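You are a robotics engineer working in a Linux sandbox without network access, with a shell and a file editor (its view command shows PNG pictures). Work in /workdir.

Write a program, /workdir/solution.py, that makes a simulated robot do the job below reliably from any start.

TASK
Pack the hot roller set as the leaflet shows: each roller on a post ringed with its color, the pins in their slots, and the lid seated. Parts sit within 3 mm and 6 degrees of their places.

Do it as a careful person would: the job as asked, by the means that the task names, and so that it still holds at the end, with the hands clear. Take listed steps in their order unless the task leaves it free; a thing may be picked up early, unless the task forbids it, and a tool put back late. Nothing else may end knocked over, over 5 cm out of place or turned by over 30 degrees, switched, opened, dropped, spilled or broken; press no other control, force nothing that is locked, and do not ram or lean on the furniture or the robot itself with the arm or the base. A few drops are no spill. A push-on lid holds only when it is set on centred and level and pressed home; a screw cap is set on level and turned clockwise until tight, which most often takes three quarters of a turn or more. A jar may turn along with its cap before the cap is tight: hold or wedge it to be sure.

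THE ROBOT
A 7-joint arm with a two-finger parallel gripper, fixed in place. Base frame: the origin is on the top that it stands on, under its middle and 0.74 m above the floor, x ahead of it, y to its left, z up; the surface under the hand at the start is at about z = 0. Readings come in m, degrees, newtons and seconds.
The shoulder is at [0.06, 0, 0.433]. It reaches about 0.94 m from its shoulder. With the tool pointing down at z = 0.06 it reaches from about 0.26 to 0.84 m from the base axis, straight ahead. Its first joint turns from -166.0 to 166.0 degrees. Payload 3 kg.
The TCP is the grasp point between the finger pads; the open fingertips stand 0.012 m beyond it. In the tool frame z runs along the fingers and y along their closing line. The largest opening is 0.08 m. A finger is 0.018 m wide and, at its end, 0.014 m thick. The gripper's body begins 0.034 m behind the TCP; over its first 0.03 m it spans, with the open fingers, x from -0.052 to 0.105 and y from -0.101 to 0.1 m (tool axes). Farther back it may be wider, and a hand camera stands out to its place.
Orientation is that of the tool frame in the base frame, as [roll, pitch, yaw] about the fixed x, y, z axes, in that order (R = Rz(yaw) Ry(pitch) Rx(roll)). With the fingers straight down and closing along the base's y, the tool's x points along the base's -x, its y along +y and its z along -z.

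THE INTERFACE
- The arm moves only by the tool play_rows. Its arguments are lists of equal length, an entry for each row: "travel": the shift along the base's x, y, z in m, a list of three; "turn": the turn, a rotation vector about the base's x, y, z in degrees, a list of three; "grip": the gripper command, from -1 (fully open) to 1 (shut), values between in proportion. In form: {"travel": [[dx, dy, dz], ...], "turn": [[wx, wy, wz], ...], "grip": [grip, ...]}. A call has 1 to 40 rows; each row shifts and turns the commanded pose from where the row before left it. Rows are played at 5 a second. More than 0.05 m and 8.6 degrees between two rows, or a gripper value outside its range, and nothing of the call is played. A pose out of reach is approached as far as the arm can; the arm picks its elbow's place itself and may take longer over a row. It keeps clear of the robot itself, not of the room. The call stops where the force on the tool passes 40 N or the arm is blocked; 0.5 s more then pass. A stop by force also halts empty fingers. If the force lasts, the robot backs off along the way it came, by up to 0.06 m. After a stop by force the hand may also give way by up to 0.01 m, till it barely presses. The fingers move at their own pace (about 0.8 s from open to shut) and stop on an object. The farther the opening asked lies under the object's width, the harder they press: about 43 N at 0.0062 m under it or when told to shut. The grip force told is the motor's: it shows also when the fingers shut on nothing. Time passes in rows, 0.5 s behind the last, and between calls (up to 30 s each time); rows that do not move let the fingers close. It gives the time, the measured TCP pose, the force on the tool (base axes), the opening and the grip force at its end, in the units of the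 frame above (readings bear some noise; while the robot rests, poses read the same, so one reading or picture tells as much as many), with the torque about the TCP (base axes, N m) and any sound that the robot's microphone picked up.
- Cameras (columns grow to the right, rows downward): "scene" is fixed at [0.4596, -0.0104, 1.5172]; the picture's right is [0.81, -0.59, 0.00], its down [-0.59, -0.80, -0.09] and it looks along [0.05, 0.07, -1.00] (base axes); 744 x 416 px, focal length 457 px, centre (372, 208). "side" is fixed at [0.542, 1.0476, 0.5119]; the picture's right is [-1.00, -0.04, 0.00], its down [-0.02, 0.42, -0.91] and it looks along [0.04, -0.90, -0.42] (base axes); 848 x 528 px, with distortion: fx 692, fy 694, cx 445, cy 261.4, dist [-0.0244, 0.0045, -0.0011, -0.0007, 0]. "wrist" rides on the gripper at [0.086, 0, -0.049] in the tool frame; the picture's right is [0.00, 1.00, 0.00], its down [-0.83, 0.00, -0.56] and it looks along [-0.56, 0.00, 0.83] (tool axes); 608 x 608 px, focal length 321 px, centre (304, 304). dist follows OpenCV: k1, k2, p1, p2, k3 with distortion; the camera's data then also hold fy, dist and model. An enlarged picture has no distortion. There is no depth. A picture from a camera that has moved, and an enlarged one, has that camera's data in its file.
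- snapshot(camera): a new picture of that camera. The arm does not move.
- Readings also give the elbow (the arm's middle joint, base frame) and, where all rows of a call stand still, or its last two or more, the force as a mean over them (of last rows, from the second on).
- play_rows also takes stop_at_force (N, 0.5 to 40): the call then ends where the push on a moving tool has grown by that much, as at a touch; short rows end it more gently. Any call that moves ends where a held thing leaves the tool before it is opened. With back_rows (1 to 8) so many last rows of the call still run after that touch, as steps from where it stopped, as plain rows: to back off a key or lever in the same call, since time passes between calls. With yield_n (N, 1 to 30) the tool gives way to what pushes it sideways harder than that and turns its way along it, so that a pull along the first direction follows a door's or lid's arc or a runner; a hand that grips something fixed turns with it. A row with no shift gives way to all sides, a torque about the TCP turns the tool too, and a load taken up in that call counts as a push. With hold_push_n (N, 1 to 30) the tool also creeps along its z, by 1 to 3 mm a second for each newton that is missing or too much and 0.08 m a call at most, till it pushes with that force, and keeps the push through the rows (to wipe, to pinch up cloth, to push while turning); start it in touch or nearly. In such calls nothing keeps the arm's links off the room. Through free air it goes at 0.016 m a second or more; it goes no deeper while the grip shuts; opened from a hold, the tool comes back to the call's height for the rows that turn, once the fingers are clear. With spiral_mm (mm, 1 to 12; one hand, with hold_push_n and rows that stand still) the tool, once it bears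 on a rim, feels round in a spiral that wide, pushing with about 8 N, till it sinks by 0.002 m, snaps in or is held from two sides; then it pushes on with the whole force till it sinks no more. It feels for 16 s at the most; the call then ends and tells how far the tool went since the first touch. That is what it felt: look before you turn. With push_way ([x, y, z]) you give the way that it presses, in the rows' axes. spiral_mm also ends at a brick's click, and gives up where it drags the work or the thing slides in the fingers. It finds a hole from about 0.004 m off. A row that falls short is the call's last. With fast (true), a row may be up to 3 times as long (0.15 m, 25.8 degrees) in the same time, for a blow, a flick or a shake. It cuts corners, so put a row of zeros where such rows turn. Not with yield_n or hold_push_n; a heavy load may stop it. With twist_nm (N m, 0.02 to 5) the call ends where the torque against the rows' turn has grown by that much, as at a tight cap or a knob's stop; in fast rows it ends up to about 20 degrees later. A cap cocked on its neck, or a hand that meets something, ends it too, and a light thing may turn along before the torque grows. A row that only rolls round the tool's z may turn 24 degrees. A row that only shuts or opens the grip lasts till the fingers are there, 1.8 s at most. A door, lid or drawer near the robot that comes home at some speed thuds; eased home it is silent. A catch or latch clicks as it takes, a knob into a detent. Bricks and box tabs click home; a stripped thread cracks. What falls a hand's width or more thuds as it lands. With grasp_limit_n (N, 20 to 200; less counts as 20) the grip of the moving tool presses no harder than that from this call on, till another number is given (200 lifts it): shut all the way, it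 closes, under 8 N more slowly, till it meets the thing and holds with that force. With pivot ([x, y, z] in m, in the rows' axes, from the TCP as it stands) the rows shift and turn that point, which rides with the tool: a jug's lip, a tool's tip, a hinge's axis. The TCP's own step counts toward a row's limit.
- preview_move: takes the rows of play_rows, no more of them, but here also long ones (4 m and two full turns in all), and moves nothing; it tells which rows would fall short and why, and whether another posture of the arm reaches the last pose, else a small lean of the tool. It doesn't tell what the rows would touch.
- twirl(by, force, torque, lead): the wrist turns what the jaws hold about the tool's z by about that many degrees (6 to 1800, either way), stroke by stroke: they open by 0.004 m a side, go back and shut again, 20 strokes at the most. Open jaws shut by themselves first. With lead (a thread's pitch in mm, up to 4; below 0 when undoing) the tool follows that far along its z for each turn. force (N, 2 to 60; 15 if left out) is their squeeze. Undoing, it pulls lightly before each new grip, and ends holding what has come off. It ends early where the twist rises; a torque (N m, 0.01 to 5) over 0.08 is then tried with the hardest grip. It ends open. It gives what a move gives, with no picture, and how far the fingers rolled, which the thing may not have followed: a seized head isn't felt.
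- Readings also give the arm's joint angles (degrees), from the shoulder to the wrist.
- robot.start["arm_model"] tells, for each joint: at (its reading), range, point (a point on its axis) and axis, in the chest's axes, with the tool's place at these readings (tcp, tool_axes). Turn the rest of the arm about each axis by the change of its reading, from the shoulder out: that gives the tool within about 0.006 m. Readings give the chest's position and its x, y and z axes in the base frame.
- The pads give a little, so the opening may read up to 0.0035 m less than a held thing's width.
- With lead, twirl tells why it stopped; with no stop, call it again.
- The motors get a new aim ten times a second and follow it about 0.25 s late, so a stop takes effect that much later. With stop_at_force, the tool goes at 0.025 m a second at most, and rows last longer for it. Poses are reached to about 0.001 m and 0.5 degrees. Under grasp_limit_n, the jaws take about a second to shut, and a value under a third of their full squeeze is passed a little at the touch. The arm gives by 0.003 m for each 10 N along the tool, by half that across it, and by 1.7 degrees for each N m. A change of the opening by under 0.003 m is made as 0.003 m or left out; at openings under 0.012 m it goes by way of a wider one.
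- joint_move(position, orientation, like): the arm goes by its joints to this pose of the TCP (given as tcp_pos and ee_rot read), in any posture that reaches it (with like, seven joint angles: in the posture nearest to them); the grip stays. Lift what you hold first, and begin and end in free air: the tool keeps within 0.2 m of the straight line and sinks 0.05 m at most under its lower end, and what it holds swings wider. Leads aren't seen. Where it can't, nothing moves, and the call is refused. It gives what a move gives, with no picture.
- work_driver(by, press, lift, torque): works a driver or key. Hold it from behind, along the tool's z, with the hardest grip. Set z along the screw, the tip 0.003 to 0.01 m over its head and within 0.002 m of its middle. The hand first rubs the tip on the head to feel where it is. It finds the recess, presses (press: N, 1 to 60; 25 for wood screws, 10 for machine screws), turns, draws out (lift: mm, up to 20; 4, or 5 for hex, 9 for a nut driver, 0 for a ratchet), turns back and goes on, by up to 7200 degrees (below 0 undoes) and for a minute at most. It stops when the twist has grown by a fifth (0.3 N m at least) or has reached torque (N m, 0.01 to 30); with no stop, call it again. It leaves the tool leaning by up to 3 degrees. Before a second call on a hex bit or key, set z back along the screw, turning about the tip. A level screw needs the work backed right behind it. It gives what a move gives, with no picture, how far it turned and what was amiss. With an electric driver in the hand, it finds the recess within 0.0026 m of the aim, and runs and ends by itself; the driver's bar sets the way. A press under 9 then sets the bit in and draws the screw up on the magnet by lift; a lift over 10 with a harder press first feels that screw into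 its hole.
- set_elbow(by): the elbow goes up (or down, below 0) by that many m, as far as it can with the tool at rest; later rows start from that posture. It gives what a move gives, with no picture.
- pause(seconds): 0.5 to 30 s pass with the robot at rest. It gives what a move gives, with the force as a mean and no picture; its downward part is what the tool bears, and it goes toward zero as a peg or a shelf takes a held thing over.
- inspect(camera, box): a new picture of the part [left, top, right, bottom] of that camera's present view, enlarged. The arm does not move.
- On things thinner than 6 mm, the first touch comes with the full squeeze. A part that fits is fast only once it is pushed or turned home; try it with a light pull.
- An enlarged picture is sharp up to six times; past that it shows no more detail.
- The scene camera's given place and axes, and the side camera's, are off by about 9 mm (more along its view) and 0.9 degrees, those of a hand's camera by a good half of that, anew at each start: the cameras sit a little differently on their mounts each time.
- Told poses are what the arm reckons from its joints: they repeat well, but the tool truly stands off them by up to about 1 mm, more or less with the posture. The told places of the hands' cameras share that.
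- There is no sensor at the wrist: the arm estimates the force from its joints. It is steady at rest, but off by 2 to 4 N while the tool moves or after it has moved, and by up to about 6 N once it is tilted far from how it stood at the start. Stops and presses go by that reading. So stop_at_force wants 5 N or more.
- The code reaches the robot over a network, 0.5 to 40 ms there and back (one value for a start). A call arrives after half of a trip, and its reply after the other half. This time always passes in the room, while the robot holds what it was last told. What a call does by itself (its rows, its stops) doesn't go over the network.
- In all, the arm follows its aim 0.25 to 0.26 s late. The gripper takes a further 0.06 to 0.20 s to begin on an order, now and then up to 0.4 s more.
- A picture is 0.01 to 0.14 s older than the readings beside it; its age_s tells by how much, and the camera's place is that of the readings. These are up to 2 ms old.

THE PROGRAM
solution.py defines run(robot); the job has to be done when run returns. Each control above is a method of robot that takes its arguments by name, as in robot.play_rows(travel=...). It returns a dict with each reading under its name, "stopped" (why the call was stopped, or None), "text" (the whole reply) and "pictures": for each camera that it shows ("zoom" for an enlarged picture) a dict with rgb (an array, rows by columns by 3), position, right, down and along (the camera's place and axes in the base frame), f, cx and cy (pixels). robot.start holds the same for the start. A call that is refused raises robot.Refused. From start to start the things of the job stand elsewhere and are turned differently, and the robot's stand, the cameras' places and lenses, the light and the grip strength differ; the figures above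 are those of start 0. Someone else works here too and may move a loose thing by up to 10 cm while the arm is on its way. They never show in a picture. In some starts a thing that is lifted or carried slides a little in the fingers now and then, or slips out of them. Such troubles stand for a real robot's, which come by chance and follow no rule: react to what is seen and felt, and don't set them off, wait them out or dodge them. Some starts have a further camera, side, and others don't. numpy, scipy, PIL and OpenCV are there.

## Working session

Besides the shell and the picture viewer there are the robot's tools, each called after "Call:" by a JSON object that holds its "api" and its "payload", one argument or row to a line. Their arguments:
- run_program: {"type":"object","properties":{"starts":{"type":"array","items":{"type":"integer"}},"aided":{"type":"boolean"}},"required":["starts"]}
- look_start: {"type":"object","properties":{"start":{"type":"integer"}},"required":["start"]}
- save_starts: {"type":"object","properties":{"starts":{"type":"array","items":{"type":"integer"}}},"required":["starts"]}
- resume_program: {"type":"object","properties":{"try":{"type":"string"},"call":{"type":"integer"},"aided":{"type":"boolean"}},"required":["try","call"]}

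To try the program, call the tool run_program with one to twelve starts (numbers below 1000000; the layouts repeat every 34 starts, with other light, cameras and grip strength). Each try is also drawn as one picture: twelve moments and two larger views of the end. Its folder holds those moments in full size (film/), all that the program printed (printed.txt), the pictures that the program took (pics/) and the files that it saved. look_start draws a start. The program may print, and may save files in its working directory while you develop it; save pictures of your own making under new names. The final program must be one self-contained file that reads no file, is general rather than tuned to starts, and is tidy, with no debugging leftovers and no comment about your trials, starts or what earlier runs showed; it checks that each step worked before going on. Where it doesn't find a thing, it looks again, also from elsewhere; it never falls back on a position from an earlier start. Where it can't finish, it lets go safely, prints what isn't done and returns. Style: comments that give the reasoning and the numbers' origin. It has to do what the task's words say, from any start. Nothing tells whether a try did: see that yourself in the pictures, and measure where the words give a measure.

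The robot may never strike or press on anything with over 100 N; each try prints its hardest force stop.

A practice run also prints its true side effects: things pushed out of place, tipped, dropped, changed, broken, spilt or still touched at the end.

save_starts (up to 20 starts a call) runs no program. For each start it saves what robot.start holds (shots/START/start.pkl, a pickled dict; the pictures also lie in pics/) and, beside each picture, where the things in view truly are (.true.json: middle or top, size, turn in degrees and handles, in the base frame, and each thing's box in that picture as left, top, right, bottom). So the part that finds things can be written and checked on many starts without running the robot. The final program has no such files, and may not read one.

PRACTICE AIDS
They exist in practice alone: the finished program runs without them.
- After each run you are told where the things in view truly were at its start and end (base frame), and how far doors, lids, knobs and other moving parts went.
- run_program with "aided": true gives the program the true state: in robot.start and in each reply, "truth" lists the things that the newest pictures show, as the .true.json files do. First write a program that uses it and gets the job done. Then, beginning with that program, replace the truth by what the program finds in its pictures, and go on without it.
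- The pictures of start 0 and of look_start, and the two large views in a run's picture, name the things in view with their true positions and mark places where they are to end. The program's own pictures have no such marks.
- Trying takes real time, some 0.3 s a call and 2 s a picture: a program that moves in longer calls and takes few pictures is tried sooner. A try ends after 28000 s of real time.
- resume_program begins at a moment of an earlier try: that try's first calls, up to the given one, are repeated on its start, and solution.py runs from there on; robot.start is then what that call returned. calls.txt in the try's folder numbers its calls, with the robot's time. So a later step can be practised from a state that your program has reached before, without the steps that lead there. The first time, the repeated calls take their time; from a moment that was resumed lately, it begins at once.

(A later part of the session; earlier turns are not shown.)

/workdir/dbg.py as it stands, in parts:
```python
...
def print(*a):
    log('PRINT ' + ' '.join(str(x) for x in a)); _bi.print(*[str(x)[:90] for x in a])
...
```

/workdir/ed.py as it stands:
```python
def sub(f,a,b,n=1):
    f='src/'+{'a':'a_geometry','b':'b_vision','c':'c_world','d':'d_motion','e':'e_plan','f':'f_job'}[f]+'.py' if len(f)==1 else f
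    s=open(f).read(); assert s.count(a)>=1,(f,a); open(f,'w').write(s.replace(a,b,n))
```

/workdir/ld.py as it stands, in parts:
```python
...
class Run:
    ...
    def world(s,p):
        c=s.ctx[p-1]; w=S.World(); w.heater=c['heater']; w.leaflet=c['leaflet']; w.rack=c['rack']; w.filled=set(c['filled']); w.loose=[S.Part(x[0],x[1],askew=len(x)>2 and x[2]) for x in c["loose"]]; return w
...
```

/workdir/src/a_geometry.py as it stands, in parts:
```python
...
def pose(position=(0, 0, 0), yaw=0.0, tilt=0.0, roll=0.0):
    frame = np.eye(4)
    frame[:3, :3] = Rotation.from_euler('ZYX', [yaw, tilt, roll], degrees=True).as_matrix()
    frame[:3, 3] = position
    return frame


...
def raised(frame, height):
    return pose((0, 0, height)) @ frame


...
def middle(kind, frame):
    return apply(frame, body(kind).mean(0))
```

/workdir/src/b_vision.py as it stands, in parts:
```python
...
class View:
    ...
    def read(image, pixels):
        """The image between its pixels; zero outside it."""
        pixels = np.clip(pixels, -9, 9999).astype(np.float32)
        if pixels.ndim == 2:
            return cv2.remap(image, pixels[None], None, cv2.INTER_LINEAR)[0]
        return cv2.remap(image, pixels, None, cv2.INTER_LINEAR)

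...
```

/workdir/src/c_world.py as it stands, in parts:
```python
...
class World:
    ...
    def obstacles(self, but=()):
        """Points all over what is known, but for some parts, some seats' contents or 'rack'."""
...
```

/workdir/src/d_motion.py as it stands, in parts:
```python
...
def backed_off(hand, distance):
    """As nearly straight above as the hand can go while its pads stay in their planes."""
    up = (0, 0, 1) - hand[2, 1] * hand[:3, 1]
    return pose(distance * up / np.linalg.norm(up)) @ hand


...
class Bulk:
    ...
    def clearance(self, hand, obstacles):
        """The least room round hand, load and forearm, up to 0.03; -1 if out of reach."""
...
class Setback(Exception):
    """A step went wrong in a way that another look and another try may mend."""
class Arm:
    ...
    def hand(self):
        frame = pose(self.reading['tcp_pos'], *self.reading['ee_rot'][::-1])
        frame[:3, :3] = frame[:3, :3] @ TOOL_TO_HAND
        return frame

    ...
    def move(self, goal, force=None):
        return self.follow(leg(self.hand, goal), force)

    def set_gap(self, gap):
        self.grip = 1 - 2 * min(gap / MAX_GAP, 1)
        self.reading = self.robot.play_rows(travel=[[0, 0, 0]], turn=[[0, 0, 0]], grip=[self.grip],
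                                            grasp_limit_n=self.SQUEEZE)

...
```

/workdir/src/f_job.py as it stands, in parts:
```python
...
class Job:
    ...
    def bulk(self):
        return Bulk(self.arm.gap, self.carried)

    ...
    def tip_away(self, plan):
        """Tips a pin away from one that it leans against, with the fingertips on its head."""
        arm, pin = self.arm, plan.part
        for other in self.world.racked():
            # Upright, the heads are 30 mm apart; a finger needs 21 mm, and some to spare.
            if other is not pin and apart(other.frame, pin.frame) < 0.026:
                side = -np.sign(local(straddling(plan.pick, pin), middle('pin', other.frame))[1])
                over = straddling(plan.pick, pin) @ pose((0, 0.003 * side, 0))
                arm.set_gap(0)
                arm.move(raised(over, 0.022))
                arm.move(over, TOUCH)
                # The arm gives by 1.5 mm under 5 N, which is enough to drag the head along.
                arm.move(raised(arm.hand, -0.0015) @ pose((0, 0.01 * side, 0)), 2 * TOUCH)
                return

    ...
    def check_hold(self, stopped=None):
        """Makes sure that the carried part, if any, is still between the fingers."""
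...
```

Call:
{"api": "resume_program", "payload": {
  "try": "039_start200",
  "call": 123
}}

```text
start 200: the program ran to its end; ended at 181 s after 0 calls; force stops 0; side effects: hr jumbo is still touched; picture: runs/041_start200/film.png
truly, at the start (base frame, m): roller heater middle [0.372, 0.096, 0.046], turned 116.0 degrees; jumbo roller middle [0.46, -0.161, 0.031], turned -37.0 degrees; jumbo roller middle [0.21, -0.045, 0.031], turned -89.0 degrees; jumbo roller middle [0.215, -0.391, 0.031], turned 34.0 degrees; jumbo roller middle [0.359, -0.142, 0.031], turned 35.0 degrees; large roller middle [0.133, -0.429, 0.031], turned 5.0 degrees; large roller middle [0.272, -0.205, 0.031], turned 42.0 degrees; large roller middle [0.062, -0.272, 0.031], turned -65.0 degrees; small roller middle [0.207, -0.306, 0.031], turned -145.0 degrees; small roller middle [0.102, -0.313, 0.031], turned -38.0 degrees; roller pin middle [0.559, 0.163, 0.035], turned -139.0 degrees; roller pin middle [0.578, 0.14, 0.035], turned -139.0 degrees; roller pin middle [0.598, 0.117, 0.035], turned -139.0 degrees; roller pin middle [0.615, 0.097, 0.035], turned -139.0 degrees; roller pin middle [0.635, 0.074, 0.035], turned -139.0 degrees; roller lid middle [0.753, 0.278, 0.051], turned 76.0 degrees
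truly, at the end (base frame, m): roller heater middle [0.372, 0.096, 0.046], turned 116.0 degrees; jumbo roller middle [0.343, 0.082, 0.077], turned 49.0 degrees; jumbo roller middle [0.319, 0.133, 0.077], turned -33.0 degrees; jumbo roller middle [0.366, 0.033, 0.077], turned 149.0 degrees; jumbo roller middle [0.392, -0.014, 0.147], turned 15.0 degrees; large roller middle [0.133, -0.429, 0.031], turned 5.0 degrees; large roller middle [0.272, -0.205, 0.031], turned 42.0 degrees; large roller middle [0.062, -0.272, 0.031], turned -65.0 degrees; small roller middle [0.207, -0.306, 0.031], turned -145.0 degrees; small roller middle [0.102, -0.313, 0.031], turned -38.0 degrees; roller pin middle [0.559, 0.163, 0.035], turned -139.0 degrees; roller pin middle [0.578, 0.14, 0.035], turned -139.0 degrees; roller pin middle [0.598, 0.117, 0.035], turned -139.0 degrees; roller pin middle [0.615, 0.097, 0.035], turned -139.0 degrees; roller pin middle [0.635, 0.074, 0.035], turned -139.0 degrees; roller lid middle [0.753, 0.278, 0.051], turned 76.0 degrees
time_s: 180.9
tcp_pos: [0.3889, -0.0162, 0.1684]
ee_rot: [-179.7, 0.3, 160.4]
wrist_force: [0.3, 1.2, -0.3]
torque: [0.06, 0.02, -0.22]
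finger_gap: 0.0458
grip_force: 0.2
joint angles: [22.6, 4.2, -22.7, 167.8, 8.8, 8.2, 10.8]
elbow: [0.1641, 0.0089, 0.7427]
joints allow a turn about the tool's z of: [150.0, -230.0]
chest position: [-0.0001, -0.0, 0.4331]
chest axes: [[1.0, 0.0, 0.0], [0.0, 1.0, 0.0], [0.0, 0.0, 1.0]]
```

Call:
{"api": "resume_program", "payload": {
  "try": "039_start200",
  "call": 120
}}

```text
start 200: the program ran to its end; ended at 178 s after 0 calls; force stops 0; side effects: hr jumbo is still touched; picture: runs/042_start200/film.png
truly, at the start (base frame, m): roller heater middle [0.372, 0.096, 0.046], turned 116.0 degrees; jumbo roller middle [0.46, -0.161, 0.031], turned -37.0 degrees; jumbo roller middle [0.21, -0.045, 0.031], turned -89.0 degrees; jumbo roller middle [0.215, -0.391, 0.031], turned 34.0 degrees; jumbo roller middle [0.359, -0.142, 0.031], turned 35.0 degrees; large roller middle [0.133, -0.429, 0.031], turned 5.0 degrees; large roller middle [0.272, -0.205, 0.031], turned 42.0 degrees; large roller middle [0.062, -0.272, 0.031], turned -65.0 degrees; small roller middle [0.207, -0.306, 0.031], turned -145.0 degrees; small roller middle [0.102, -0.313, 0.031], turned -38.0 degrees; roller pin middle [0.559, 0.163, 0.035], turned -139.0 degrees; roller pin middle [0.578, 0.14, 0.035], turned -139.0 degrees; roller pin middle [0.598, 0.117, 0.035], turned -139.0 degrees; roller pin middle [0.615, 0.097, 0.035], turned -139.0 degrees; roller pin middle [0.635, 0.074, 0.035], turned -139.0 degrees; roller lid middle [0.753, 0.278, 0.051], turned 76.0 degrees
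truly, at the end (base frame, m): roller heater middle [0.372, 0.096, 0.046], turned 116.0 degrees; jumbo roller middle [0.343, 0.082, 0.077], turned 49.0 degrees; jumbo roller middle [0.319, 0.133, 0.077], turned -33.0 degrees; jumbo roller middle [0.366, 0.033, 0.077], turned 149.0 degrees; jumbo roller middle [0.391, -0.017, 0.077], turned 15.0 degrees; large roller middle [0.133, -0.429, 0.031], turned 5.0 degrees; large roller middle [0.272, -0.205, 0.031], turned 42.0 degrees; large roller middle [0.062, -0.272, 0.031], turned -65.0 degrees; small roller middle [0.207, -0.306, 0.031], turned -145.0 degrees; small roller middle [0.102, -0.313, 0.031], turned -38.0 degrees; roller pin middle [0.559, 0.163, 0.035], turned -139.0 degrees; roller pin middle [0.578, 0.14, 0.035], turned -139.0 degrees; roller pin middle [0.598, 0.117, 0.035], turned -139.0 degrees; roller pin middle [0.615, 0.097, 0.035], turned -139.0 degrees; roller pin middle [0.635, 0.074, 0.035], turned -139.0 degrees; roller lid middle [0.753, 0.278, 0.051], turned 76.0 degrees
time_s: 177.9
tcp_pos: [0.3894, -0.0163, 0.0989]
ee_rot: [-179.8, 0.4, 160.4]
wrist_force: [-0.9, -0.1, -0.3]
torque: [0.24, -0.12, -0.11]
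finger_gap: 0.0387
grip_force: 29.7
joint angles: [-1.6, 22.2, 4.9, 162.4, 24.5, -5.3, -1.9]
elbow: [0.2561, 0.0019, 0.6937]
joints allow a turn about the tool's z of: [160.0, -280.0]
chest position: [-0.0001, -0.0, 0.4331]
chest axes: [[1.0, 0.0, 0.0], [0.0, 1.0, 0.0], [0.0, 0.0, 1.0]]
stopped in row 9: the force on the tool changed by as much as was asked; the commanded pose now lies on the row's line, as far along as the tool got
```

```bash
cd /workdir; sed -n 1,110p src/a_geometry.py; ls runs/039_start200/pics | head -80
```

```text
"""Packs the hot roller set in the leaflet's order: jumbo, large and small rollers, pins, lid.

Everything is found with the wrist camera. A sweep over the table gives the layout; the heater,
whose shape is known, then serves to calibrate the camera's mount. Each part is looked at again
just before it is gripped, and its seat just before it is lowered. It goes down under a force
limit and is checked in a last picture. A part that gets away is sought, measured from several
sides and taken up as it lies. Lengths are in m, angles in degrees, poses are 4 x 4 matrices.
"""
import contextlib
import itertools
from dataclasses import dataclass

import cv2
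import numpy as np
from scipy.ndimage import gaussian_filter, gaussian_filter1d
from scipy.optimize import least_squares
from scipy.spatial.distance import cdist
from scipy.spatial.transform import Rotation

# ---------------------------------------------------------------------------------------------
# The kit, as measured in close pictures from several sides. A thing's origin is the middle of
# its foot, with z up and x along its longer side.

ROLLER_RADIUS = {'jumbo': 0.020, 'large': 0.0165, 'small': 0.013}
ROLLER_HEIGHT = 0.062
DOT_RADIUS = 0.0035                          # the white dot on a roller's closed end

PIN_HEIGHT = 0.062
PIN_HEAD = ((-0.0115, 0.0115), (-0.003, 0.003), (0.046, 0.062))     # x, y and z spans
PIN_LEGS = (-0.01, 0.01)                     # x of its two wires
PIN_LEAN = 0.0045                            # a slot's play lets the head lean so far either way
PIN_IN_RACK = 0.004                          # height of a pin's tips while it stands in the rack
RACK = ((-0.02, 0.02), (-0.077, 0.077), (0.0, 0.03))
RACK_SLOTS = 0.03 * np.arange(-2, 3)         # along its y

LID = ((-0.146, 0.146), (-0.0728, 0.0728), (0.0, 0.0805))
LID_HANDLE = ((-0.0343, 0.0343), (-0.0075, 0.0075), (0.082, 0.1003))

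HEATER_BASE = ((-0.155, 0.155), (-0.08, 0.08), (0.0, 0.039))        # the lid rests on this
DECK = ((-0.141, 0.141), (-0.068, 0.068), (0.039, 0.046))         # and fits round this
PIN_BLOCK = ((0.0954, 0.1316), (-0.0582, 0.0582), (0.046, 0.072))
HEATER_BODY = (HEATER_BASE, DECK, PIN_BLOCK)
POST_TOP = 0.092
POST_TIP_RADIUS = {'jumbo': 0.0066, 'large': 0.0046, 'small': 0.0026}
# Where the parts' origins belong, in the heater's frame and in the leaflet's order.
SEATS = ([('jumbo', (-0.1098 + 0.0551 * i, 0.0321, 0.046)) for i in range(4)]
         + [('large', (-0.1138 + 0.047 * i, -0.035, 0.046)) for i in range(3)]
         + [('small', (0.0244 + 0.041 * i, -0.035, 0.046)) for i in range(2)]
         + [('pin', (0.1135, 0.024 * i, 0.049)) for i in range(-2, 3)]
         + [('lid', (0.0, 0.0, 0.039))])
KINDS = list(dict.fromkeys(kind for kind, _ in SEATS))

# An A3 sheet that leans back by 30 degrees; its x points from its foot to its back.
LEAFLET_WIDTH, LEAFLET_HEIGHT, LEAFLET_LEAN = 0.42, 0.265, np.tan(np.radians(30))

# Hue span and least saturation of each paint, once the heater's white is made neutral. The three
# neighbouring hues lie at 280, 300 and 328 degrees.
PAINT = {'jumbo': (258, 290, 0.25), 'lid': (290, 316, 0.25), 'large': (316, 360, 0.25),
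         'small': (165, 195, 0.45), 'pin': (43, 63, 0.61)}
# Sums of red, green and blue that fall off at the edge of a paint, whatever lies behind it.
CONTRAST = {'jumbo': (0.4, -1, 0.6), 'lid': (0.6, -1, 0.4), 'large': (1, -0.9, -0.1),
            'small': (-1, 0.55, 0.45), 'pin': (0.5, 0.5, -1), 'paper': (1, 0, -0.7),
            'bright': (0.33, 0.33, 0.33), 'dark': (-0.33, -0.33, -0.33)}

# ---------------------------------------------------------------------------------------------
# The robot, from its data sheet, its arm model and pictures of it. The hand's frame is the
# tool's, turned so that z points up the fingers and x the way the camera looks.

TOOL_TO_HAND = np.diag([-1.0, 1.0, -1.0])
CAMERA = (-0.086, 0.0, 0.049)
SHOULDER = np.array([0.06, 0.0, 0.433])
WRIST_HEIGHT, WRIST_OFFSET = 0.207, 0.088    # from the TCP to joint 6: up the hand, then across
UPPER_ARM, FOREARM = 0.3266, 0.3928
LINK_RADIUS, FOREARM_BEND = 0.065, 0.06      # the forearm meets the wrist from its left side
MAX_GAP = 0.08
PLATE = ((-0.20, 0.16), (-0.14, 0.23), (0.07, 0.10))                # the arm is bolted to this
FINGER = (((-0.009, 0.009), (0.0, 0.014), (-0.012, 0.006)),         # y counts from the pad
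          ((-0.010, 0.010), (0.0, 0.017), (0.006, 0.010)),
          ((-0.010, 0.010), (0.0, 0.0215), (0.010, 0.016)),
          ((-0.011, 0.011), (0.0, 0.027), (0.016, 0.034)))
HAND_BODY = (((-0.024, 0.024), (-0.102, 0.102), (0.034, 0.05)),
             ((-0.032, 0.032), (-0.102, 0.102), (0.05, 0.107)),
             ((0.0, 0.052), (-0.016, 0.016), (0.04, 0.085)),        # connector
             ((-0.114, -0.075), (-0.015, 0.015), (0.046, 0.085)),   # camera
             ((-0.10, 0.0), (-0.012, 0.012), (0.065, 0.10)),        # its bracket
             ((-0.05, 0.05), (-0.09, 0.09), (0.107, 0.15)),
             ((-0.05, 0.05), (-0.05, 0.05), (0.15, 0.28)))


# ---------------------------------------------------------------------------------------------
# Geometry

def pose(position=(0, 0, 0), yaw=0.0, tilt=0.0, roll=0.0):
    frame = np.eye(4)
    frame[:3, :3] = Rotation.from_euler('ZYX', [yaw, tilt, roll], degrees=True).as_matrix()
    frame[:3, 3] = position
    return frame


def nudge(change):
    """The pose for a shift and a rotation vector (radians), six numbers in all."""
    frame = np.eye(4)
    frame[:3, :3] = cv2.Rodrigues(np.array(change[3:], float))[0]
    frame[:3, 3] = change[:3]
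    return frame


def apply(frame, points):
    return np.asarray(points, float) @ frame[:3, :3].T + frame[:3, 3]

000_scene.json
000_scene.png
000_side.json
000_side.png
000_wrist.json
000_wrist.png
005_wrist.json
005_wrist.png
008_wrist.json
008_wrist.png
011_wrist.json
011_wrist.png
015_wrist.json
015_wrist.png
019_wrist.json
019_wrist.png
024_wrist.json
024_wrist.png
028_wrist.json
028_wrist.png
032_wrist.json
032_wrist.png
036_wrist.json
036_wrist.png
039_wrist.json
039_wrist.png
043_wrist.json
043_wrist.png
052_wrist.json
052_wrist.png
063_wrist.json
063_wrist.png
069_wrist.json
069_wrist.png
080_wrist.json
080_wrist.png
092_wrist.json
092_wrist.png
099_wrist.json
099_wrist.png
106_wrist.json
106_wrist.png
117_wrist.json
117_wrist.png
124_wrist.json
124_wrist.png
131_wrist.json
131_wrist.png
141_wrist.json
141_wrist.png
148_wrist.json
148_wrist.png
151_wrist.json
151_wrist.png
154_wrist.json
154_wrist.png
158_wrist.json
158_wrist.png
165_wrist.json
165_wrist.png
171_wrist.json
171_wrist.png
181_wrist.json
181_wrist.png
188_wrist.json
188_wrist.png
195_wrist.json
195_wrist.png
205_wrist.json
205_wrist.png
210_wrist.json
210_wrist.png
217_wrist.json
217_wrist.png
227_wrist.json
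227_wrist.png
232_wrist.json
232_wrist.png
239_wrist.json
239_wrist.png
```

```bash
cd /workdir; cat > solution.py <<'EOF'
def run(robot):
    def show(r): print({k: r[k] for k in ('tcp_pos','finger_gap','grip_force','wrist_force','stopped') if k in r})
    show(robot.start)
    g = 1 - 2 * 0.054 / 0.08
    show(robot.play_rows(travel=[[0,0,0]], turn=[[0,0,0]], grip=[g], grasp_limit_n=30))
    show(robot.play_rows(travel=[[0,0,0.023]]*3+[[0,0,0]], turn=[[0,0,0]]*4, grip=[g]*4))
    robot.snapshot(camera='wrist')
EOF
```

```text
(no output)
```

Call:
{"api": "resume_program", "payload": {
  "try": "039_start200",
  "call": 121
}}

```text
start 200: the program ran to its end; ended at 181 s after 3 calls; force stops 0; side effects: hr jumbo is still touched; picture: runs/043_start200/film.png
truly, at the start (base frame, m): roller heater middle [0.372, 0.096, 0.046], turned 116.0 degrees; jumbo roller middle [0.46, -0.161, 0.031], turned -37.0 degrees; jumbo roller middle [0.21, -0.045, 0.031], turned -89.0 degrees; jumbo roller middle [0.215, -0.391, 0.031], turned 34.0 degrees; jumbo roller middle [0.359, -0.142, 0.031], turned 35.0 degrees; large roller middle [0.133, -0.429, 0.031], turned 5.0 degrees; large roller middle [0.272, -0.205, 0.031], turned 42.0 degrees; large roller middle [0.062, -0.272, 0.031], turned -65.0 degrees; small roller middle [0.207, -0.306, 0.031], turned -145.0 degrees; small roller middle [0.102, -0.313, 0.031], turned -38.0 degrees; roller pin middle [0.559, 0.163, 0.035], turned -139.0 degrees; roller pin middle [0.578, 0.14, 0.035], turned -139.0 degrees; roller pin middle [0.598, 0.117, 0.035], turned -139.0 degrees; roller pin middle [0.615, 0.097, 0.035], turned -139.0 degrees; roller pin middle [0.635, 0.074, 0.035], turned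 -139.0 degrees; roller lid middle [0.753, 0.278, 0.051], turned 76.0 degrees
truly, at the end (base frame, m): roller heater middle [0.373, 0.098, 0.046], turned 116.0 degrees; jumbo roller middle [0.344, 0.084, 0.077], turned 49.0 degrees; jumbo roller middle [0.32, 0.134, 0.077], turned -33.0 degrees; jumbo roller middle [0.368, 0.035, 0.077], turned 149.0 degrees; jumbo roller middle [0.394, -0.01, 0.146], turned 15.0 degrees; large roller middle [0.133, -0.429, 0.031], turned 5.0 degrees; large roller middle [0.272, -0.205, 0.031], turned 42.0 degrees; large roller middle [0.062, -0.272, 0.031], turned -65.0 degrees; small roller middle [0.207, -0.306, 0.031], turned -145.0 degrees; small roller middle [0.102, -0.313, 0.031], turned -38.0 degrees; roller pin middle [0.559, 0.163, 0.035], turned -139.0 degrees; roller pin middle [0.578, 0.14, 0.035], turned -139.0 degrees; roller pin middle [0.598, 0.117, 0.035], turned -139.0 degrees; roller pin middle [0.615, 0.097, 0.035], turned -139.0 degrees; roller pin middle [0.635, 0.074, 0.035], turned -139.0 degrees; roller lid middle [0.753, 0.278, 0.051], turned 76.0 degrees
{'tcp_pos': [0.3894, -0.0163, 0.0988], 'finger_gap': 0.0387, 'grip_force': 28.3, 'wrist_force': [-1.0, -0.4, -0.4], 'stopped': None}
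{'tcp_pos': [0.3887, -0.0199, 0.099], 'finger_gap': 0.0525, 'grip_force': 0.1, 'wrist_force': [-1.3, -7.8, 0.5], 'stopped': None}
{'tcp_pos': [0.3894, -0.0167, 0.1675], 'finger_gap': 0.0538, 'grip_force': 0.0, 'wrist_force': [0.4, 0.4, -0.5], 'stopped': None}
```

View /workdir/runs/039_start200/pics/124_wrist.png

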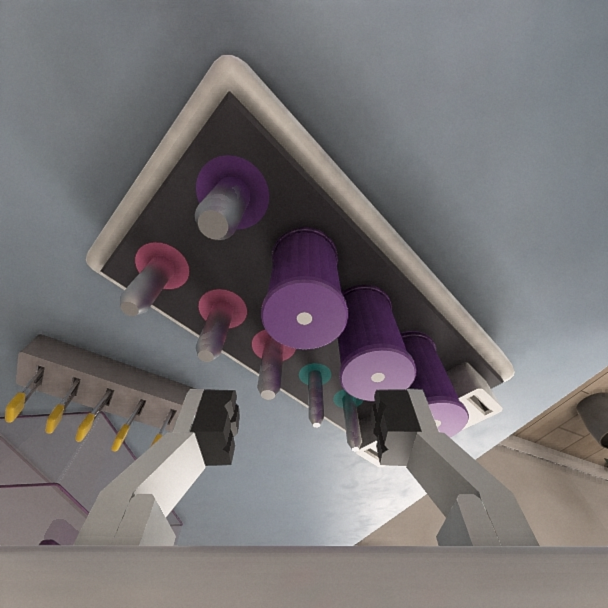

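```bash
cd /workdir; ls runs/043_start200/pics runs/043_start200/film
```

```text
runs/043_start200/film:
00_174s.png
01_174s.png
02_174s.png
03_174s.png
04_174s.png
05_174s.png
06_181s.png
07_181s.png
08_181s.png
09_181s.png
10_181s.png
11_181s.png

runs/043_start200/pics:
149_wrist.json
149_wrist.png
```

View /workdir/runs/043_start200/pics/149_wrist.png

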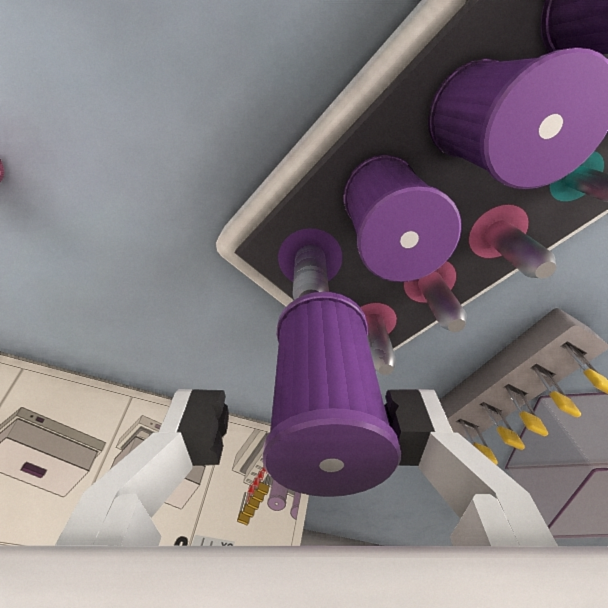

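```bash
cd /workdir; cat > solution.py <<'EOF'
import numpy as np
def run(robot):
    def show(t, r): print(t, {k: r[k] for k in ('tcp_pos','finger_gap','grip_force','wrist_force','stopped') if k in r}); return r
    def gap(w):
        g = 1 - 2 * w / 0.08
        show('gap', robot.play_rows(travel=[[0,0,0]], turn=[[0,0,0]], grip=[g], grasp_limit_n=30)); return g
    def mv(d, g, n=3, turn=0, **k):
        return show('mv', robot.play_rows(travel=[list(np.array(d)/n)]*n+[[0,0,0]], turn=[[0,0,turn/n]]*n+[[0,0,0]], grip=[g]*(n+1), **k))
    show('start', robot.start)
    g = gap(0)
    mv([0.0005,0,-0.0697], g, stop_at_force=10)
    g = gap(0.046)
    mv([0,0,0.07], g)
    g = gap(0)
    robot.snapshot(camera='wrist')
EOF
```

```text
(no output)
```

Call:
{"api": "resume_program", "payload": {
  "try": "039_start200",
  "call": 123
}}

```text
start 200: the program ran to its end; ended at 189 s after 6 calls; force stops 0; side effects: hr jumbo is still touched; picture: runs/044_start200/film.png
truly, at the start (base frame, m): roller heater middle [0.372, 0.096, 0.046], turned 116.0 degrees; jumbo roller middle [0.46, -0.161, 0.031], turned -37.0 degrees; jumbo roller middle [0.21, -0.045, 0.031], turned -89.0 degrees; jumbo roller middle [0.215, -0.391, 0.031], turned 34.0 degrees; jumbo roller middle [0.359, -0.142, 0.031], turned 35.0 degrees; large roller middle [0.133, -0.429, 0.031], turned 5.0 degrees; large roller middle [0.272, -0.205, 0.031], turned 42.0 degrees; large roller middle [0.062, -0.272, 0.031], turned -65.0 degrees; small roller middle [0.207, -0.306, 0.031], turned -145.0 degrees; small roller middle [0.102, -0.313, 0.031], turned -38.0 degrees; roller pin middle [0.559, 0.163, 0.035], turned -139.0 degrees; roller pin middle [0.578, 0.14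, 0.035], turned -139.0 degrees; roller pin middle [0.598, 0.117, 0.035], turned -139.0 degrees; roller pin middle [0.615, 0.097, 0.035], turned -139.0 degrees; roller pin middle [0.635, 0.074, 0.035], turned -139.0 degrees; roller lid middle [0.753, 0.278, 0.051], turned 76.0 degrees
truly, at the end (base frame, m): roller heater middle [0.373, 0.097, 0.046], turned 116.0 degrees; jumbo roller middle [0.343, 0.083, 0.077], turned 49.0 degrees; jumbo roller middle [0.32, 0.133, 0.077], turned -33.0 degrees; jumbo roller middle [0.367, 0.034, 0.077], turned 149.0 degrees; jumbo roller middle [0.392, -0.017, 0.147], turned 15.0 degrees; large roller middle [0.133, -0.429, 0.031], turned 5.0 degrees; large roller middle [0.272, -0.205, 0.031], turned 42.0 degrees; large roller middle [0.062, -0.272, 0.031], turned -65.0 degrees; small roller middle [0.207, -0.306, 0.031], turned -145.0 degrees; small roller middle [0.102, -0.313, 0.031], turned -38.0 degrees; roller pin middle [0.559, 0.163, 0.035], turned -139.0 degrees; roller pin middle [0.578, 0.14, 0.035], turned -139.0 degrees; roller pin middle [0.598, 0.117, 0.035], turned -139.0 degrees; roller pin middle [0.615, 0.097, 0.035], turned -139.0 degrees; roller pin middle [0.635, 0.074, 0.035], turned -139.0 degrees; roller lid middle [0.753, 0.278, 0.051], turned 76.0 degrees
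start {'tcp_pos': [0.3889, -0.0162, 0.1684], 'finger_gap': 0.0458, 'grip_force': 0.2, 'wrist_force': [0.3, 1.2, -0.3], 'stopped': None}
gap {'tcp_pos': [0.3889, -0.0161, 0.1681], 'finger_gap': 0.0387, 'grip_force': 30.5, 'wrist_force': [0.3, 1.0, 0.3], 'stopped': None}
mv {'tcp_pos': [0.3897, -0.0165, 0.0989], 'finger_gap': 0.0387, 'grip_force': 30.5, 'wrist_force': [0.1, -0.1, 0.8], 'stopped': None}
gap {'tcp_pos': [0.3894, -0.0172, 0.099], 'finger_gap': 0.0454, 'grip_force': 0.1, 'wrist_force': [-0.5, -2.7, 2.3], 'stopped': None}
mv {'tcp_pos': [0.3901, -0.0166, 0.1688], 'finger_gap': 0.0458, 'grip_force': 0.2, 'wrist_force': [0.5, 0.6, -0.4], 'stopped': None}
gap {'tcp_pos': [0.3901, -0.0166, 0.1687], 'finger_gap': 0.0387, 'grip_force': 30.9, 'wrist_force': [0.2, 0.6, 0.0], 'stopped': None}
```

```bash
cd /workdir; cat > solution.py <<'EOF'
import numpy as np
def run(robot):
    def show(t, r): print(t, {k: r[k] for k in ('tcp_pos','finger_gap','grip_force','wrist_force','stopped') if k in r}); return r
    def gap(w):
        g = 1 - 2 * w / 0.08
        r = show('gap', robot.play_rows(travel=[[0,0,0]], turn=[[0,0,0]], grip=[g], grasp_limit_n=30)); return g, r['finger_gap']
    def mv(d, g, n=3, turn=(0,0,0), **k):
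        return show('mv', robot.play_rows(travel=[list(np.array(d)/n)]*n+[[0,0,0]], turn=[list(np.array(turn)/n)]*n+[[0,0,0]], grip=[g]*(n+1), **k))
    a = np.radians(160.4-180); ex = np.array([np.cos(a), np.sin(a), 0]); ez = np.array([0,0,1.])
    for name, d, turn in (('down', -0.006*ez, (0,0,0)), ('+x', 0.008*ex, (0,0,0)), ('-x', -0.008*ex, (0,0,0)), ('twist', 0*ex, (0,0,15))):
        print(name)
        g, _ = gap(0.046)
        mv(d, g, turn=turn)
        mv(-d, g, turn=-np.array(turn))
        mv([0,0,0.07], g)
        g, w = gap(0)
        if w < 0.01:
            print('free'); break
        mv([0,0,-0.07], g, stop_at_force=10)
    robot.snapshot(camera='wrist')
EOF
```

```text
(no output)
```

Call:
{"api": "resume_program", "payload": {
  "try": "039_start200",
  "call": 121
}}

```text
start 200: the program ran to its end; ended at 215 s after 24 calls; force stops 0; side effects: none; picture: runs/045_start200/film.png
truly, at the start (base frame, m): roller heater middle [0.372, 0.096, 0.046], turned 116.0 degrees; jumbo roller middle [0.46, -0.161, 0.031], turned -37.0 degrees; jumbo roller middle [0.21, -0.045, 0.031], turned -89.0 degrees; jumbo roller middle [0.215, -0.391, 0.031], turned 34.0 degrees; jumbo roller middle [0.359, -0.142, 0.031], turned 35.0 degrees; large roller middle [0.133, -0.429, 0.031], turned 5.0 degrees; large roller middle [0.272, -0.205, 0.031], turned 42.0 degrees; large roller middle [0.062, -0.272, 0.031], turned -65.0 degrees; small roller middle [0.207, -0.306, 0.031], turned -145.0 degrees; small roller middle [0.102, -0.313, 0.031], turned -38.0 degrees; roller pin middle [0.559, 0.163, 0.035], turned -139.0 degrees; roller pin middle [0.578, 0.14, 0.035], turned -139.0 degrees; roller pin middle [0.598, 0.117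, 0.035], turned -139.0 degrees; roller pin middle [0.615, 0.097, 0.035], turned -139.0 degrees; roller pin middle [0.635, 0.074, 0.035], turned -139.0 degrees; roller lid middle [0.753, 0.278, 0.051], turned 76.0 degrees
truly, at the end (base frame, m): roller heater middle [0.371, 0.098, 0.046], turned 115.0 degrees; jumbo roller middle [0.342, 0.085, 0.077], turned 48.0 degrees; jumbo roller middle [0.319, 0.135, 0.077], turned -33.0 degrees; jumbo roller middle [0.366, 0.035, 0.077], turned 149.0 degrees; jumbo roller middle [0.419, 0.015, 0.065], turned -28.0 degrees; large roller middle [0.133, -0.429, 0.031], turned 5.0 degrees; large roller middle [0.272, -0.205, 0.031], turned 42.0 degrees; large roller middle [0.062, -0.272, 0.031], turned -65.0 degrees; small roller middle [0.207, -0.306, 0.031], turned -145.0 degrees; small roller middle [0.102, -0.313, 0.031], turned -38.0 degrees; roller pin middle [0.559, 0.163, 0.035], turned -139.0 degrees; roller pin middle [0.578, 0.14, 0.035], turned -139.0 degrees; roller pin middle [0.598, 0.117, 0.035], turned -139.0 degrees; roller pin middle [0.615, 0.097, 0.035], turned -139.0 degrees; roller pin middle [0.635, 0.074, 0.035], turned -139.0 degrees; roller lid middle [0.753, 0.278, 0.051], turned 76.0 degrees
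 now lies on the row's line, as far along as the tool got"}
+x
gap {'tcp_pos': [0.3891, -0.0177, 0.0989], 'finger_gap': 0.0454, 'grip_force': 0.1, 'wrist_force': [-0.3, -2.5, 1.1], 'stopped': None}
mv {'tcp_pos': [0.3943, -0.0189, 0.0988], 'finger_gap': 0.0454, 'grip_force': 0.0, 'wrist_force': [-5.7, 0.2, -0.1], 'stopped': None}
mv {'tcp_pos': [0.3914, -0.018, 0.099], 'finger_gap': 0.0454, 'grip_force': 0.0, 'wrist_force': [5.9, -4.6, 0.3], 'stopped': None}
mv {'tcp_pos': [0.3892, -0.017, 0.1685], 'finger_gap': 0.0458, 'grip_force': 0.0, 'wrist_force': [-0.6, -0.3, 0.4], 'stopped': None}
gap {'tcp_pos': [0.3892, -0.017, 0.1683], 'finger_gap': 0.0387, 'grip_force': 30.2, 'wrist_force': [-0.4, -0.3, 0.5], 'stopped': None}
mv {'tcp_pos': [0.3918, -0.0157, 0.0996], 'finger_gap': 0.0387, 'grip_force': 30.7, 'wrist_force': [3.7, 2.0, 1.7], 'stopped': None}
-x
gap {'tcp_pos': [0.3915, -0.0172, 0.0991], 'finger_gap': 0.0451, 'grip_force': 0.1, 'wrist_force': [-0.8, -4.0, 1.8], 'stopped': None}
mv {'tcp_pos': [0.3854, -0.0165, 0.1001], 'finger_gap': 0.0454, 'grip_force': 0.0, 'wrist_force': [7.5, -6.0, 2.5], 'stopped': None}
mv {'tcp_pos': [0.3868, -0.0166, 0.0985], 'finger_gap': 0.0454, 'grip_force': 0.1, 'wrist_force': [-6.3, -1.1, 2.1], 'stopped': None}
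mv {'tcp_pos': [0.3897, -0.0164, 0.1689], 'finger_gap': 0.0458, 'grip_force': 0.1, 'wrist_force': [-0.3, -0.3, -0.3], 'stopped': None}
gap {'tcp_pos': [0.3893, -0.0168, 0.1685], 'finger_gap': 0.0387, 'grip_force': 31.0, 'wrist_force': [-0.1, -0.2, 0.3], 'stopped': None}
mv {'tcp_pos': [0.3884, -0.0153, 0.1295], 'finger_gap': 0.0387, 'grip_force': 30.2, 'wrist_force': [-1.5, 4.0, 0.3], 'stopped': "stopped in row 2: the force on the tool changed by as much as was asked; the commanded pose now lies on the row's line, as far along as the tool got"}
twist
gap {'tcp_pos': [0.3879, -0.0166, 0.1288], 'finger_gap': 0.0458, 'grip_force': 0.1, 'wrist_force': [-3.9, 1.8, -0.3], 'stopped': None}
mv {'tcp_pos': [0.3882, -0.0168, 0.1293], 'finger_gap': 0.0458, 'grip_force': 0.1, 'wrist_force': [-3.3, -0.2, -0.6], 'stopped': None}
mv {'tcp_pos': [0.3878, -0.0166, 0.1293], 'finger_gap': 0.0458, 'grip_force': 0.1, 'wrist_force': [-4.5, 0.9, 0.3], 'stopped': None}
mv {'tcp_pos': [0.3893, -0.0167, 0.1997], 'finger_gap': 0.0458, 'grip_force': 0.2, 'wrist_force': [-0.4, 0.4, 0.1], 'stopped': None}
gap {'tcp_pos': [0.3892, -0.0168, 0.1992], 'finger_gap': 0.0, 'grip_force': 23.7, 'wrist_force': [-0.5, 0.3, -0.1], 'stopped': None}
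free
```

```bash
cd /workdir; head -8 runs/045_start200/printed.txt | cut -c1-150; cat > solution.py <<'EOF'
import numpy as np
def run(robot):
    def show(t, r): print(t, r['tcp_pos'], r['ee_rot'], r['finger_gap'], r['wrist_force'], r['torque'], bool(r.get('stopped'))); return r
    def gap(w):
        g = 1 - 2 * w / 0.08
        r = show('gap', robot.play_rows(travel=[[0,0,0]], turn=[[0,0,0]], grip=[g], grasp_limit_n=30)); return g, r['finger_gap']
    def mv(d, g, n=3, turn=(0,0,0), **k):
        return show('mv', robot.play_rows(travel=[list(np.array(d)/n)]*n+[[0,0,0]], turn=[list(np.array(turn)/n)]*n+[[0,0,0]], grip=[g]*(n+1), **k))
    a = np.radians(160.4-180); ex = np.array([np.cos(a), np.sin(a), 0]); ey = np.array([-np.sin(a), np.cos(a), 0]); ez = np.array([0,0,1.])
    g, _ = gap(0.046)
    for name, turn in (('tilt+', 15*ey), ('tilt-', -15*ey), ('roll+', 8*ex), ('roll-', -8*ex)):
        print(name)
        mv(0*ez, g, turn=turn)
        mv(0*ez, g, turn=-np.array(turn))
        mv([0,0,0.015], g)
        robot.snapshot(camera='wrist')
        mv([0,0,-0.015], g)
    mv([0,0,0.07], g)
    gap(0)
    robot.snapshot(camera='wrist')
EOF
```

```text
down
gap {'tcp_pos': [0.3887, -0.0183, 0.0987], 'finger_gap': 0.0451, 'grip_force': 0.0, 'wrist_force': [-1.3, -3.4, -0.1], 'stopped': None}
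mv {'tcp_pos': [0.3887, -0.0183, 0.0983], 'finger_gap': 0.0451, 'grip_force': 0.1, 'wrist_force': [-6.0, -1.6, 17.0], 'stopped': None}
mv {'tcp_pos': [0.3887, -0.0184, 0.0986], 'finger_gap': 0.0454, 'grip_force': 0.1, 'wrist_force': [-0.8, -2.4, 0.5], 'stopped': None}
mv {'tcp_pos': [0.3894, -0.0173, 0.1681], 'finger_gap': 0.0458, 'grip_force': 0.3, 'wrist_force': [-0.7, -0.8, -0.6], 'stopped': None}
gap {'tcp_pos': [0.3895, -0.0172, 0.1679], 'finger_gap': 0.0387, 'grip_force': 30.8, 'wrist_force': [-0.7, -0.9, 0.1], 'stopped': None}
mv {'tcp_pos': [0.3891, -0.0168, 0.0988], 'finger_gap': 0.0387, 'grip_force': 30.1, 'wrist_force': [-0.4, 1.3, 0.6], 'stopped': "stopped in row 4: the
+x
```

Call:
{"api": "resume_program", "payload": {
  "try": "039_start200",
  "call": 121
}}

```text
start 200: the program ran to its end; ended at 205 s after 24 calls; force stops 0; side effects: none; picture: runs/046_start200/film.png
truly, at the start (base frame, m): roller heater middle [0.372, 0.096, 0.046], turned 116.0 degrees; jumbo roller middle [0.46, -0.161, 0.031], turned -37.0 degrees; jumbo roller middle [0.21, -0.045, 0.031], turned -89.0 degrees; jumbo roller middle [0.215, -0.391, 0.031], turned 34.0 degrees; jumbo roller middle [0.359, -0.142, 0.031], turned 35.0 degrees; large roller middle [0.133, -0.429, 0.031], turned 5.0 degrees; large roller middle [0.272, -0.205, 0.031], turned 42.0 degrees; large roller middle [0.062, -0.272, 0.031], turned -65.0 degrees; small roller middle [0.207, -0.306, 0.031], turned -145.0 degrees; small roller middle [0.102, -0.313, 0.031], turned -38.0 degrees; roller pin middle [0.559, 0.163, 0.035], turned -139.0 degrees; roller pin middle [0.578, 0.14, 0.035], turned -139.0 degrees; roller pin middle [0.598, 0.117, 0.035], turned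 -139.0 degrees; roller pin middle [0.615, 0.097, 0.035], turned -139.0 degrees; roller pin middle [0.635, 0.074, 0.035], turned -139.0 degrees; roller lid middle [0.753, 0.278, 0.051], turned 76.0 degrees
truly, at the end (base frame, m): roller heater middle [0.372, 0.096, 0.046], turned 116.0 degrees; jumbo roller middle [0.343, 0.082, 0.077], turned 52.0 degrees; jumbo roller middle [0.319, 0.131, 0.077], turned -34.0 degrees; jumbo roller middle [0.367, 0.033, 0.077], turned 145.0 degrees; jumbo roller middle [0.391, -0.017, 0.077], turned 5.0 degrees; large roller middle [0.133, -0.429, 0.031], turned 5.0 degrees; large roller middle [0.272, -0.205, 0.031], turned 42.0 degrees; large roller middle [0.062, -0.272, 0.031], turned -65.0 degrees; small roller middle [0.207, -0.306, 0.031], turned -145.0 degrees; small roller middle [0.102, -0.313, 0.031], turned -38.0 degrees; roller pin middle [0.559, 0.163, 0.035], turned -139.0 degrees; roller pin middle [0.578, 0.14, 0.035], turned -139.0 degrees; roller pin middle [0.598, 0.117, 0.035], turned -139.0 degrees; roller pin middle [0.615, 0.097, 0.035], turned -139.0 degrees; roller pin middle [0.635, 0.074, 0.035], turned -139.0 degrees; roller lid middle [0.753, 0.278, 0.051], turned 76.0 degrees
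gap [0.3887, -0.0183, 0.0987] [-179.8, 0.3, 160.3] 0.0451 [-1.3, -3.4, -0.1] [0.29, 0.14, -0.06] False
tilt+
mv [0.3891, -0.0174, 0.0987] [180.0, -14.3, 160.7] 0.0458 [-0.3, 1.0, 0.3] [0.11, -0.03, -0.14] False
mv [0.3889, -0.0168, 0.0985] [-179.8, 0.1, 160.5] 0.0458 [0.6, 0.6, -0.7] [0.2, 0.19, -0.07] False
mv [0.3893, -0.0172, 0.1132] [-179.8, 0.1, 160.5] 0.0458 [-0.9, -0.5, -0.5] [0.2, -0.08, -0.16] False
mv [0.3892, -0.0169, 0.0984] [-179.8, 0.1, 160.6] 0.0458 [-0.4, 1.2, 0.1] [0.02, -0.14, 0.01] False
tilt-
mv [0.3892, -0.0169, 0.0985] [-179.9, 15.2, 160.3] 0.0458 [0.1, -0.3, 2.1] [0.05, -0.02, -0.01] False
mv [0.3894, -0.0172, 0.0988] [-179.8, 0.3, 160.4] 0.0458 [0.0, 0.4, 0.6] [0.02, 0.17, 0.01] False
mv [0.3888, -0.0166, 0.1136] [-179.7, 0.4, 160.4] 0.0458 [-0.3, 0.4, 0.6] [0.14, 0.05, -0.13] False
mv [0.3895, -0.0167, 0.0989] [-179.7, 0.4, 160.4] 0.0458 [0.6, -0.1, 0.1] [0.14, 0.16, -0.11] False
roll+
mv [0.389, -0.0173, 0.099] [172.2, 0.2, 160.4] 0.0458 [0.4, 0.1, 1.1] [0.2, 0.08, -0.15] False
mv [0.3894, -0.0168, 0.0986] [-179.7, 0.4, 160.3] 0.0458 [0.2, -0.5, 1.0] [0.22, 0.05, -0.21] False
mv [0.3888, -0.0172, 0.1137] [-179.6, 0.4, 160.3] 0.0458 [1.3, 1.4, 0.5] [0.09, 0.2, -0.15] False
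mv [0.3891, -0.017, 0.0986] [-179.6, 0.4, 160.3] 0.0458 [-0.3, 0.8, 0.1] [0.06, 0.16, -0.05] False
roll-
mv [0.3893, -0.0168, 0.0984] [-171.7, 0.0, 160.5] 0.0458 [0.1, -0.3, 1.0] [0.3, 0.0, -0.15] False
mv [0.3893, -0.0167, 0.0988] [-179.7, 0.3, 160.6] 0.0458 [0.2, 0.3, 0.8] [0.24, 0.1, -0.19] False
mv [0.3888, -0.0169, 0.1135] [-179.7, 0.3, 160.6] 0.0458 [0.1, 1.3, 1.1] [0.1, 0.18, -0.2] False
mv [0.3891, -0.0169, 0.0985] [-179.7, 0.3, 160.6] 0.0458 [-0.6, -1.3, 0.3] [0.31, 0.02, -0.17] False
mv [0.389, -0.0165, 0.1687] [-179.7, 0.3, 160.6] 0.0458 [-0.3, -0.6, 0.5] [0.42, 0.09, -0.23] False
gap [0.3891, -0.0166, 0.1687] [-179.7, 0.3, 160.6] 0.0 [-0.1, -0.6, 0.5] [0.41, 0.11, -0.22] False
```

```bash
cd /workdir; cat > /tmp/e.py <<'EOF'
from ed import sub
sub('f', '''            limit = ENGAGEMENT[kind] - (0.005 if kind == 'pin' else 0.016)
        for x, y in FEELING:
''', '''            limit = ENGAGEMENT[kind] - (0.005 if kind == 'pin' else 0.016)
        clings = False
        for x, y in FEELING:
''')
sub('f', '''            if arm.hand[2, 3] - goal[2, 3] < limit:
                return self.let_go()
            self.check_hold(arm.move(raised(arm.hand, 0.02)))
        raise Setback(f'the {name(kind)} does not go into its place')

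    def let_go(self):
        plan, self.carried = self.carried, None
        self.arm.set_gap(plan.grasp.release_gap)
        self.doubt = plan.kind, middle(plan.kind, self.arm.hand @ plan.held)
        self.arm.move(backed_off(self.arm.hand, HOVER + 0.01 - plan.drop))
''', '''            if arm.hand[2, 3] - goal[2, 3] >= limit:
                self.check_hold(arm.move(raised(arm.hand, 0.02)))
            elif self.let_go(clings):
                return
            else:
                clings = True
        raise Setback(f'the {name(kind)} does not go into its place')

    def let_go(self, clings=False):
        """Opens the fingers and backs off; False if the part comes along, and is gripped again."""
        arm, down, plan, self.carried = self.arm, self.arm.hand, self.carried, None
        arm.set_gap(plan.grasp.release_gap)
        # A part may cling to one pad. While its seat holds it, a lean of the hand peels it off.
        for tilt in (15, -15) if clings else ():
            if self.bulk.clearance(down @ pose(tilt=tilt), self.world.obstacles()) > 0:
                arm.move(down @ pose(tilt=tilt), TOUCH)
                arm.move(down, TOUCH)
        self.doubt = plan.kind, middle(plan.kind, down @ plan.held)
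        arm.move(backed_off(arm.hand, HOVER + 0.01 - plan.drop))
        arm.set_gap(0)
        if arm.gap > 0.002:
            print(f'Setback: the {name(plan.kind)} came up with the open fingers.')
            self.carried = plan
        return self.carried is None
''')
EOF
PYTHONPATH=/workdir python3 /tmp/e.py && sh build.sh && cp solution.py cand_047.py && python3 - <<'EOF'
# test variant: no feel for the first three parts, so that the same moment comes about
s = open('/workdir/solution.py').read()
old = """        arm.set_gap(0)
        if arm.gap > 0.002:
            print(f'Setback: the {name(plan.kind)} came up"""
new = """        if len(self.world.filled) < 3:
            return True
        arm.set_gap(0)
        if arm.gap > 0.002:
            print(f'Setback: the {name(plan.kind)} came up"""
assert s.count(old) == 1
open('/workdir/solution.py','w').write(s.replace(old, new))
EOF
cat build.sh; awk 'length>100' cand_047.py | wc -l
```

```text
cat src/[a-z]_*.py > solution.py
if [ "$1" = dbg ] || [ "$1" = drop ]; then cat dbg.py >> solution.py; fi
if [ "$1" = drop ]; then cat drop.py >> solution.py; fi
0
```

Call:
{"api": "run_program", "payload": {
  "starts": [200]
}}

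```text
start 200: the program ran to its end; ended at 600 s after 428 calls; force stops 0; side effects: none; picture: runs/047_start200/film.png
truly, at the start (base frame, m): roller heater middle [0.372, 0.096, 0.046], turned 116.0 degrees; jumbo roller middle [0.46, -0.161, 0.031], turned -37.0 degrees; jumbo roller middle [0.21, -0.045, 0.031], turned -89.0 degrees; jumbo roller middle [0.215, -0.391, 0.031], turned 34.0 degrees; jumbo roller middle [0.359, -0.142, 0.031], turned 35.0 degrees; large roller middle [0.133, -0.429, 0.031], turned 5.0 degrees; large roller middle [0.272, -0.205, 0.031], turned 42.0 degrees; large roller middle [0.062, -0.272, 0.031], turned -65.0 degrees; small roller middle [0.207, -0.306, 0.031], turned -145.0 degrees; small roller middle [0.102, -0.313, 0.031], turned -38.0 degrees; roller pin middle [0.559, 0.163, 0.035], turned -139.0 degrees; roller pin middle [0.578, 0.14, 0.035], turned -139.0 degrees; roller pin middle [0.598, 0.117, 0.035], turned -139.0 degrees; roller pin middle [0.615, 0.097, 0.035], turned -139.0 degrees; roller pin middle [0.635, 0.074, 0.035], turned -139.0 degrees; roller lid middle [0.753, 0.278, 0.051], turned 76.0 degrees
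truly, at the end (base frame, m): roller heater middle [0.372, 0.096, 0.046], turned 116.0 degrees; jumbo roller middle [0.343, 0.083, 0.077], turned 33.0 degrees; jumbo roller middle [0.367, 0.033, 0.077], turned -102.0 degrees; jumbo roller middle [0.319, 0.132, 0.077], turned 149.0 degrees; jumbo roller middle [0.39, -0.017, 0.077], turned 15.0 degrees; large roller middle [0.432, 0.051, 0.077], turned 122.0 degrees; large roller middle [0.452, 0.008, 0.077], turned 43.0 degrees; large roller middle [0.412, 0.093, 0.077], turned -23.0 degrees; small roller middle [0.393, 0.133, 0.077], turned -17.0 degrees; small roller middle [0.375, 0.17, 0.077], turned 106.0 degrees; roller pin middle [0.281, 0.178, 0.08], turned -64.0 degrees; roller pin middle [0.367, 0.22, 0.08], turned -64.0 degrees; roller pin middle [0.344, 0.208, 0.08], turned -64.0 degrees; roller pin middle [0.322, 0.197, 0.08], turned -64.0 degrees; roller pin middle [0.3, 0.188, 0.08], turned -64.0 degrees; roller lid middle [0.371, 0.097, 0.09], turned 116.0 degrees
Setback: the jumbo roller slipped out of the fingers.
Done: all rollers and pins are packed and the lid is seated.
```

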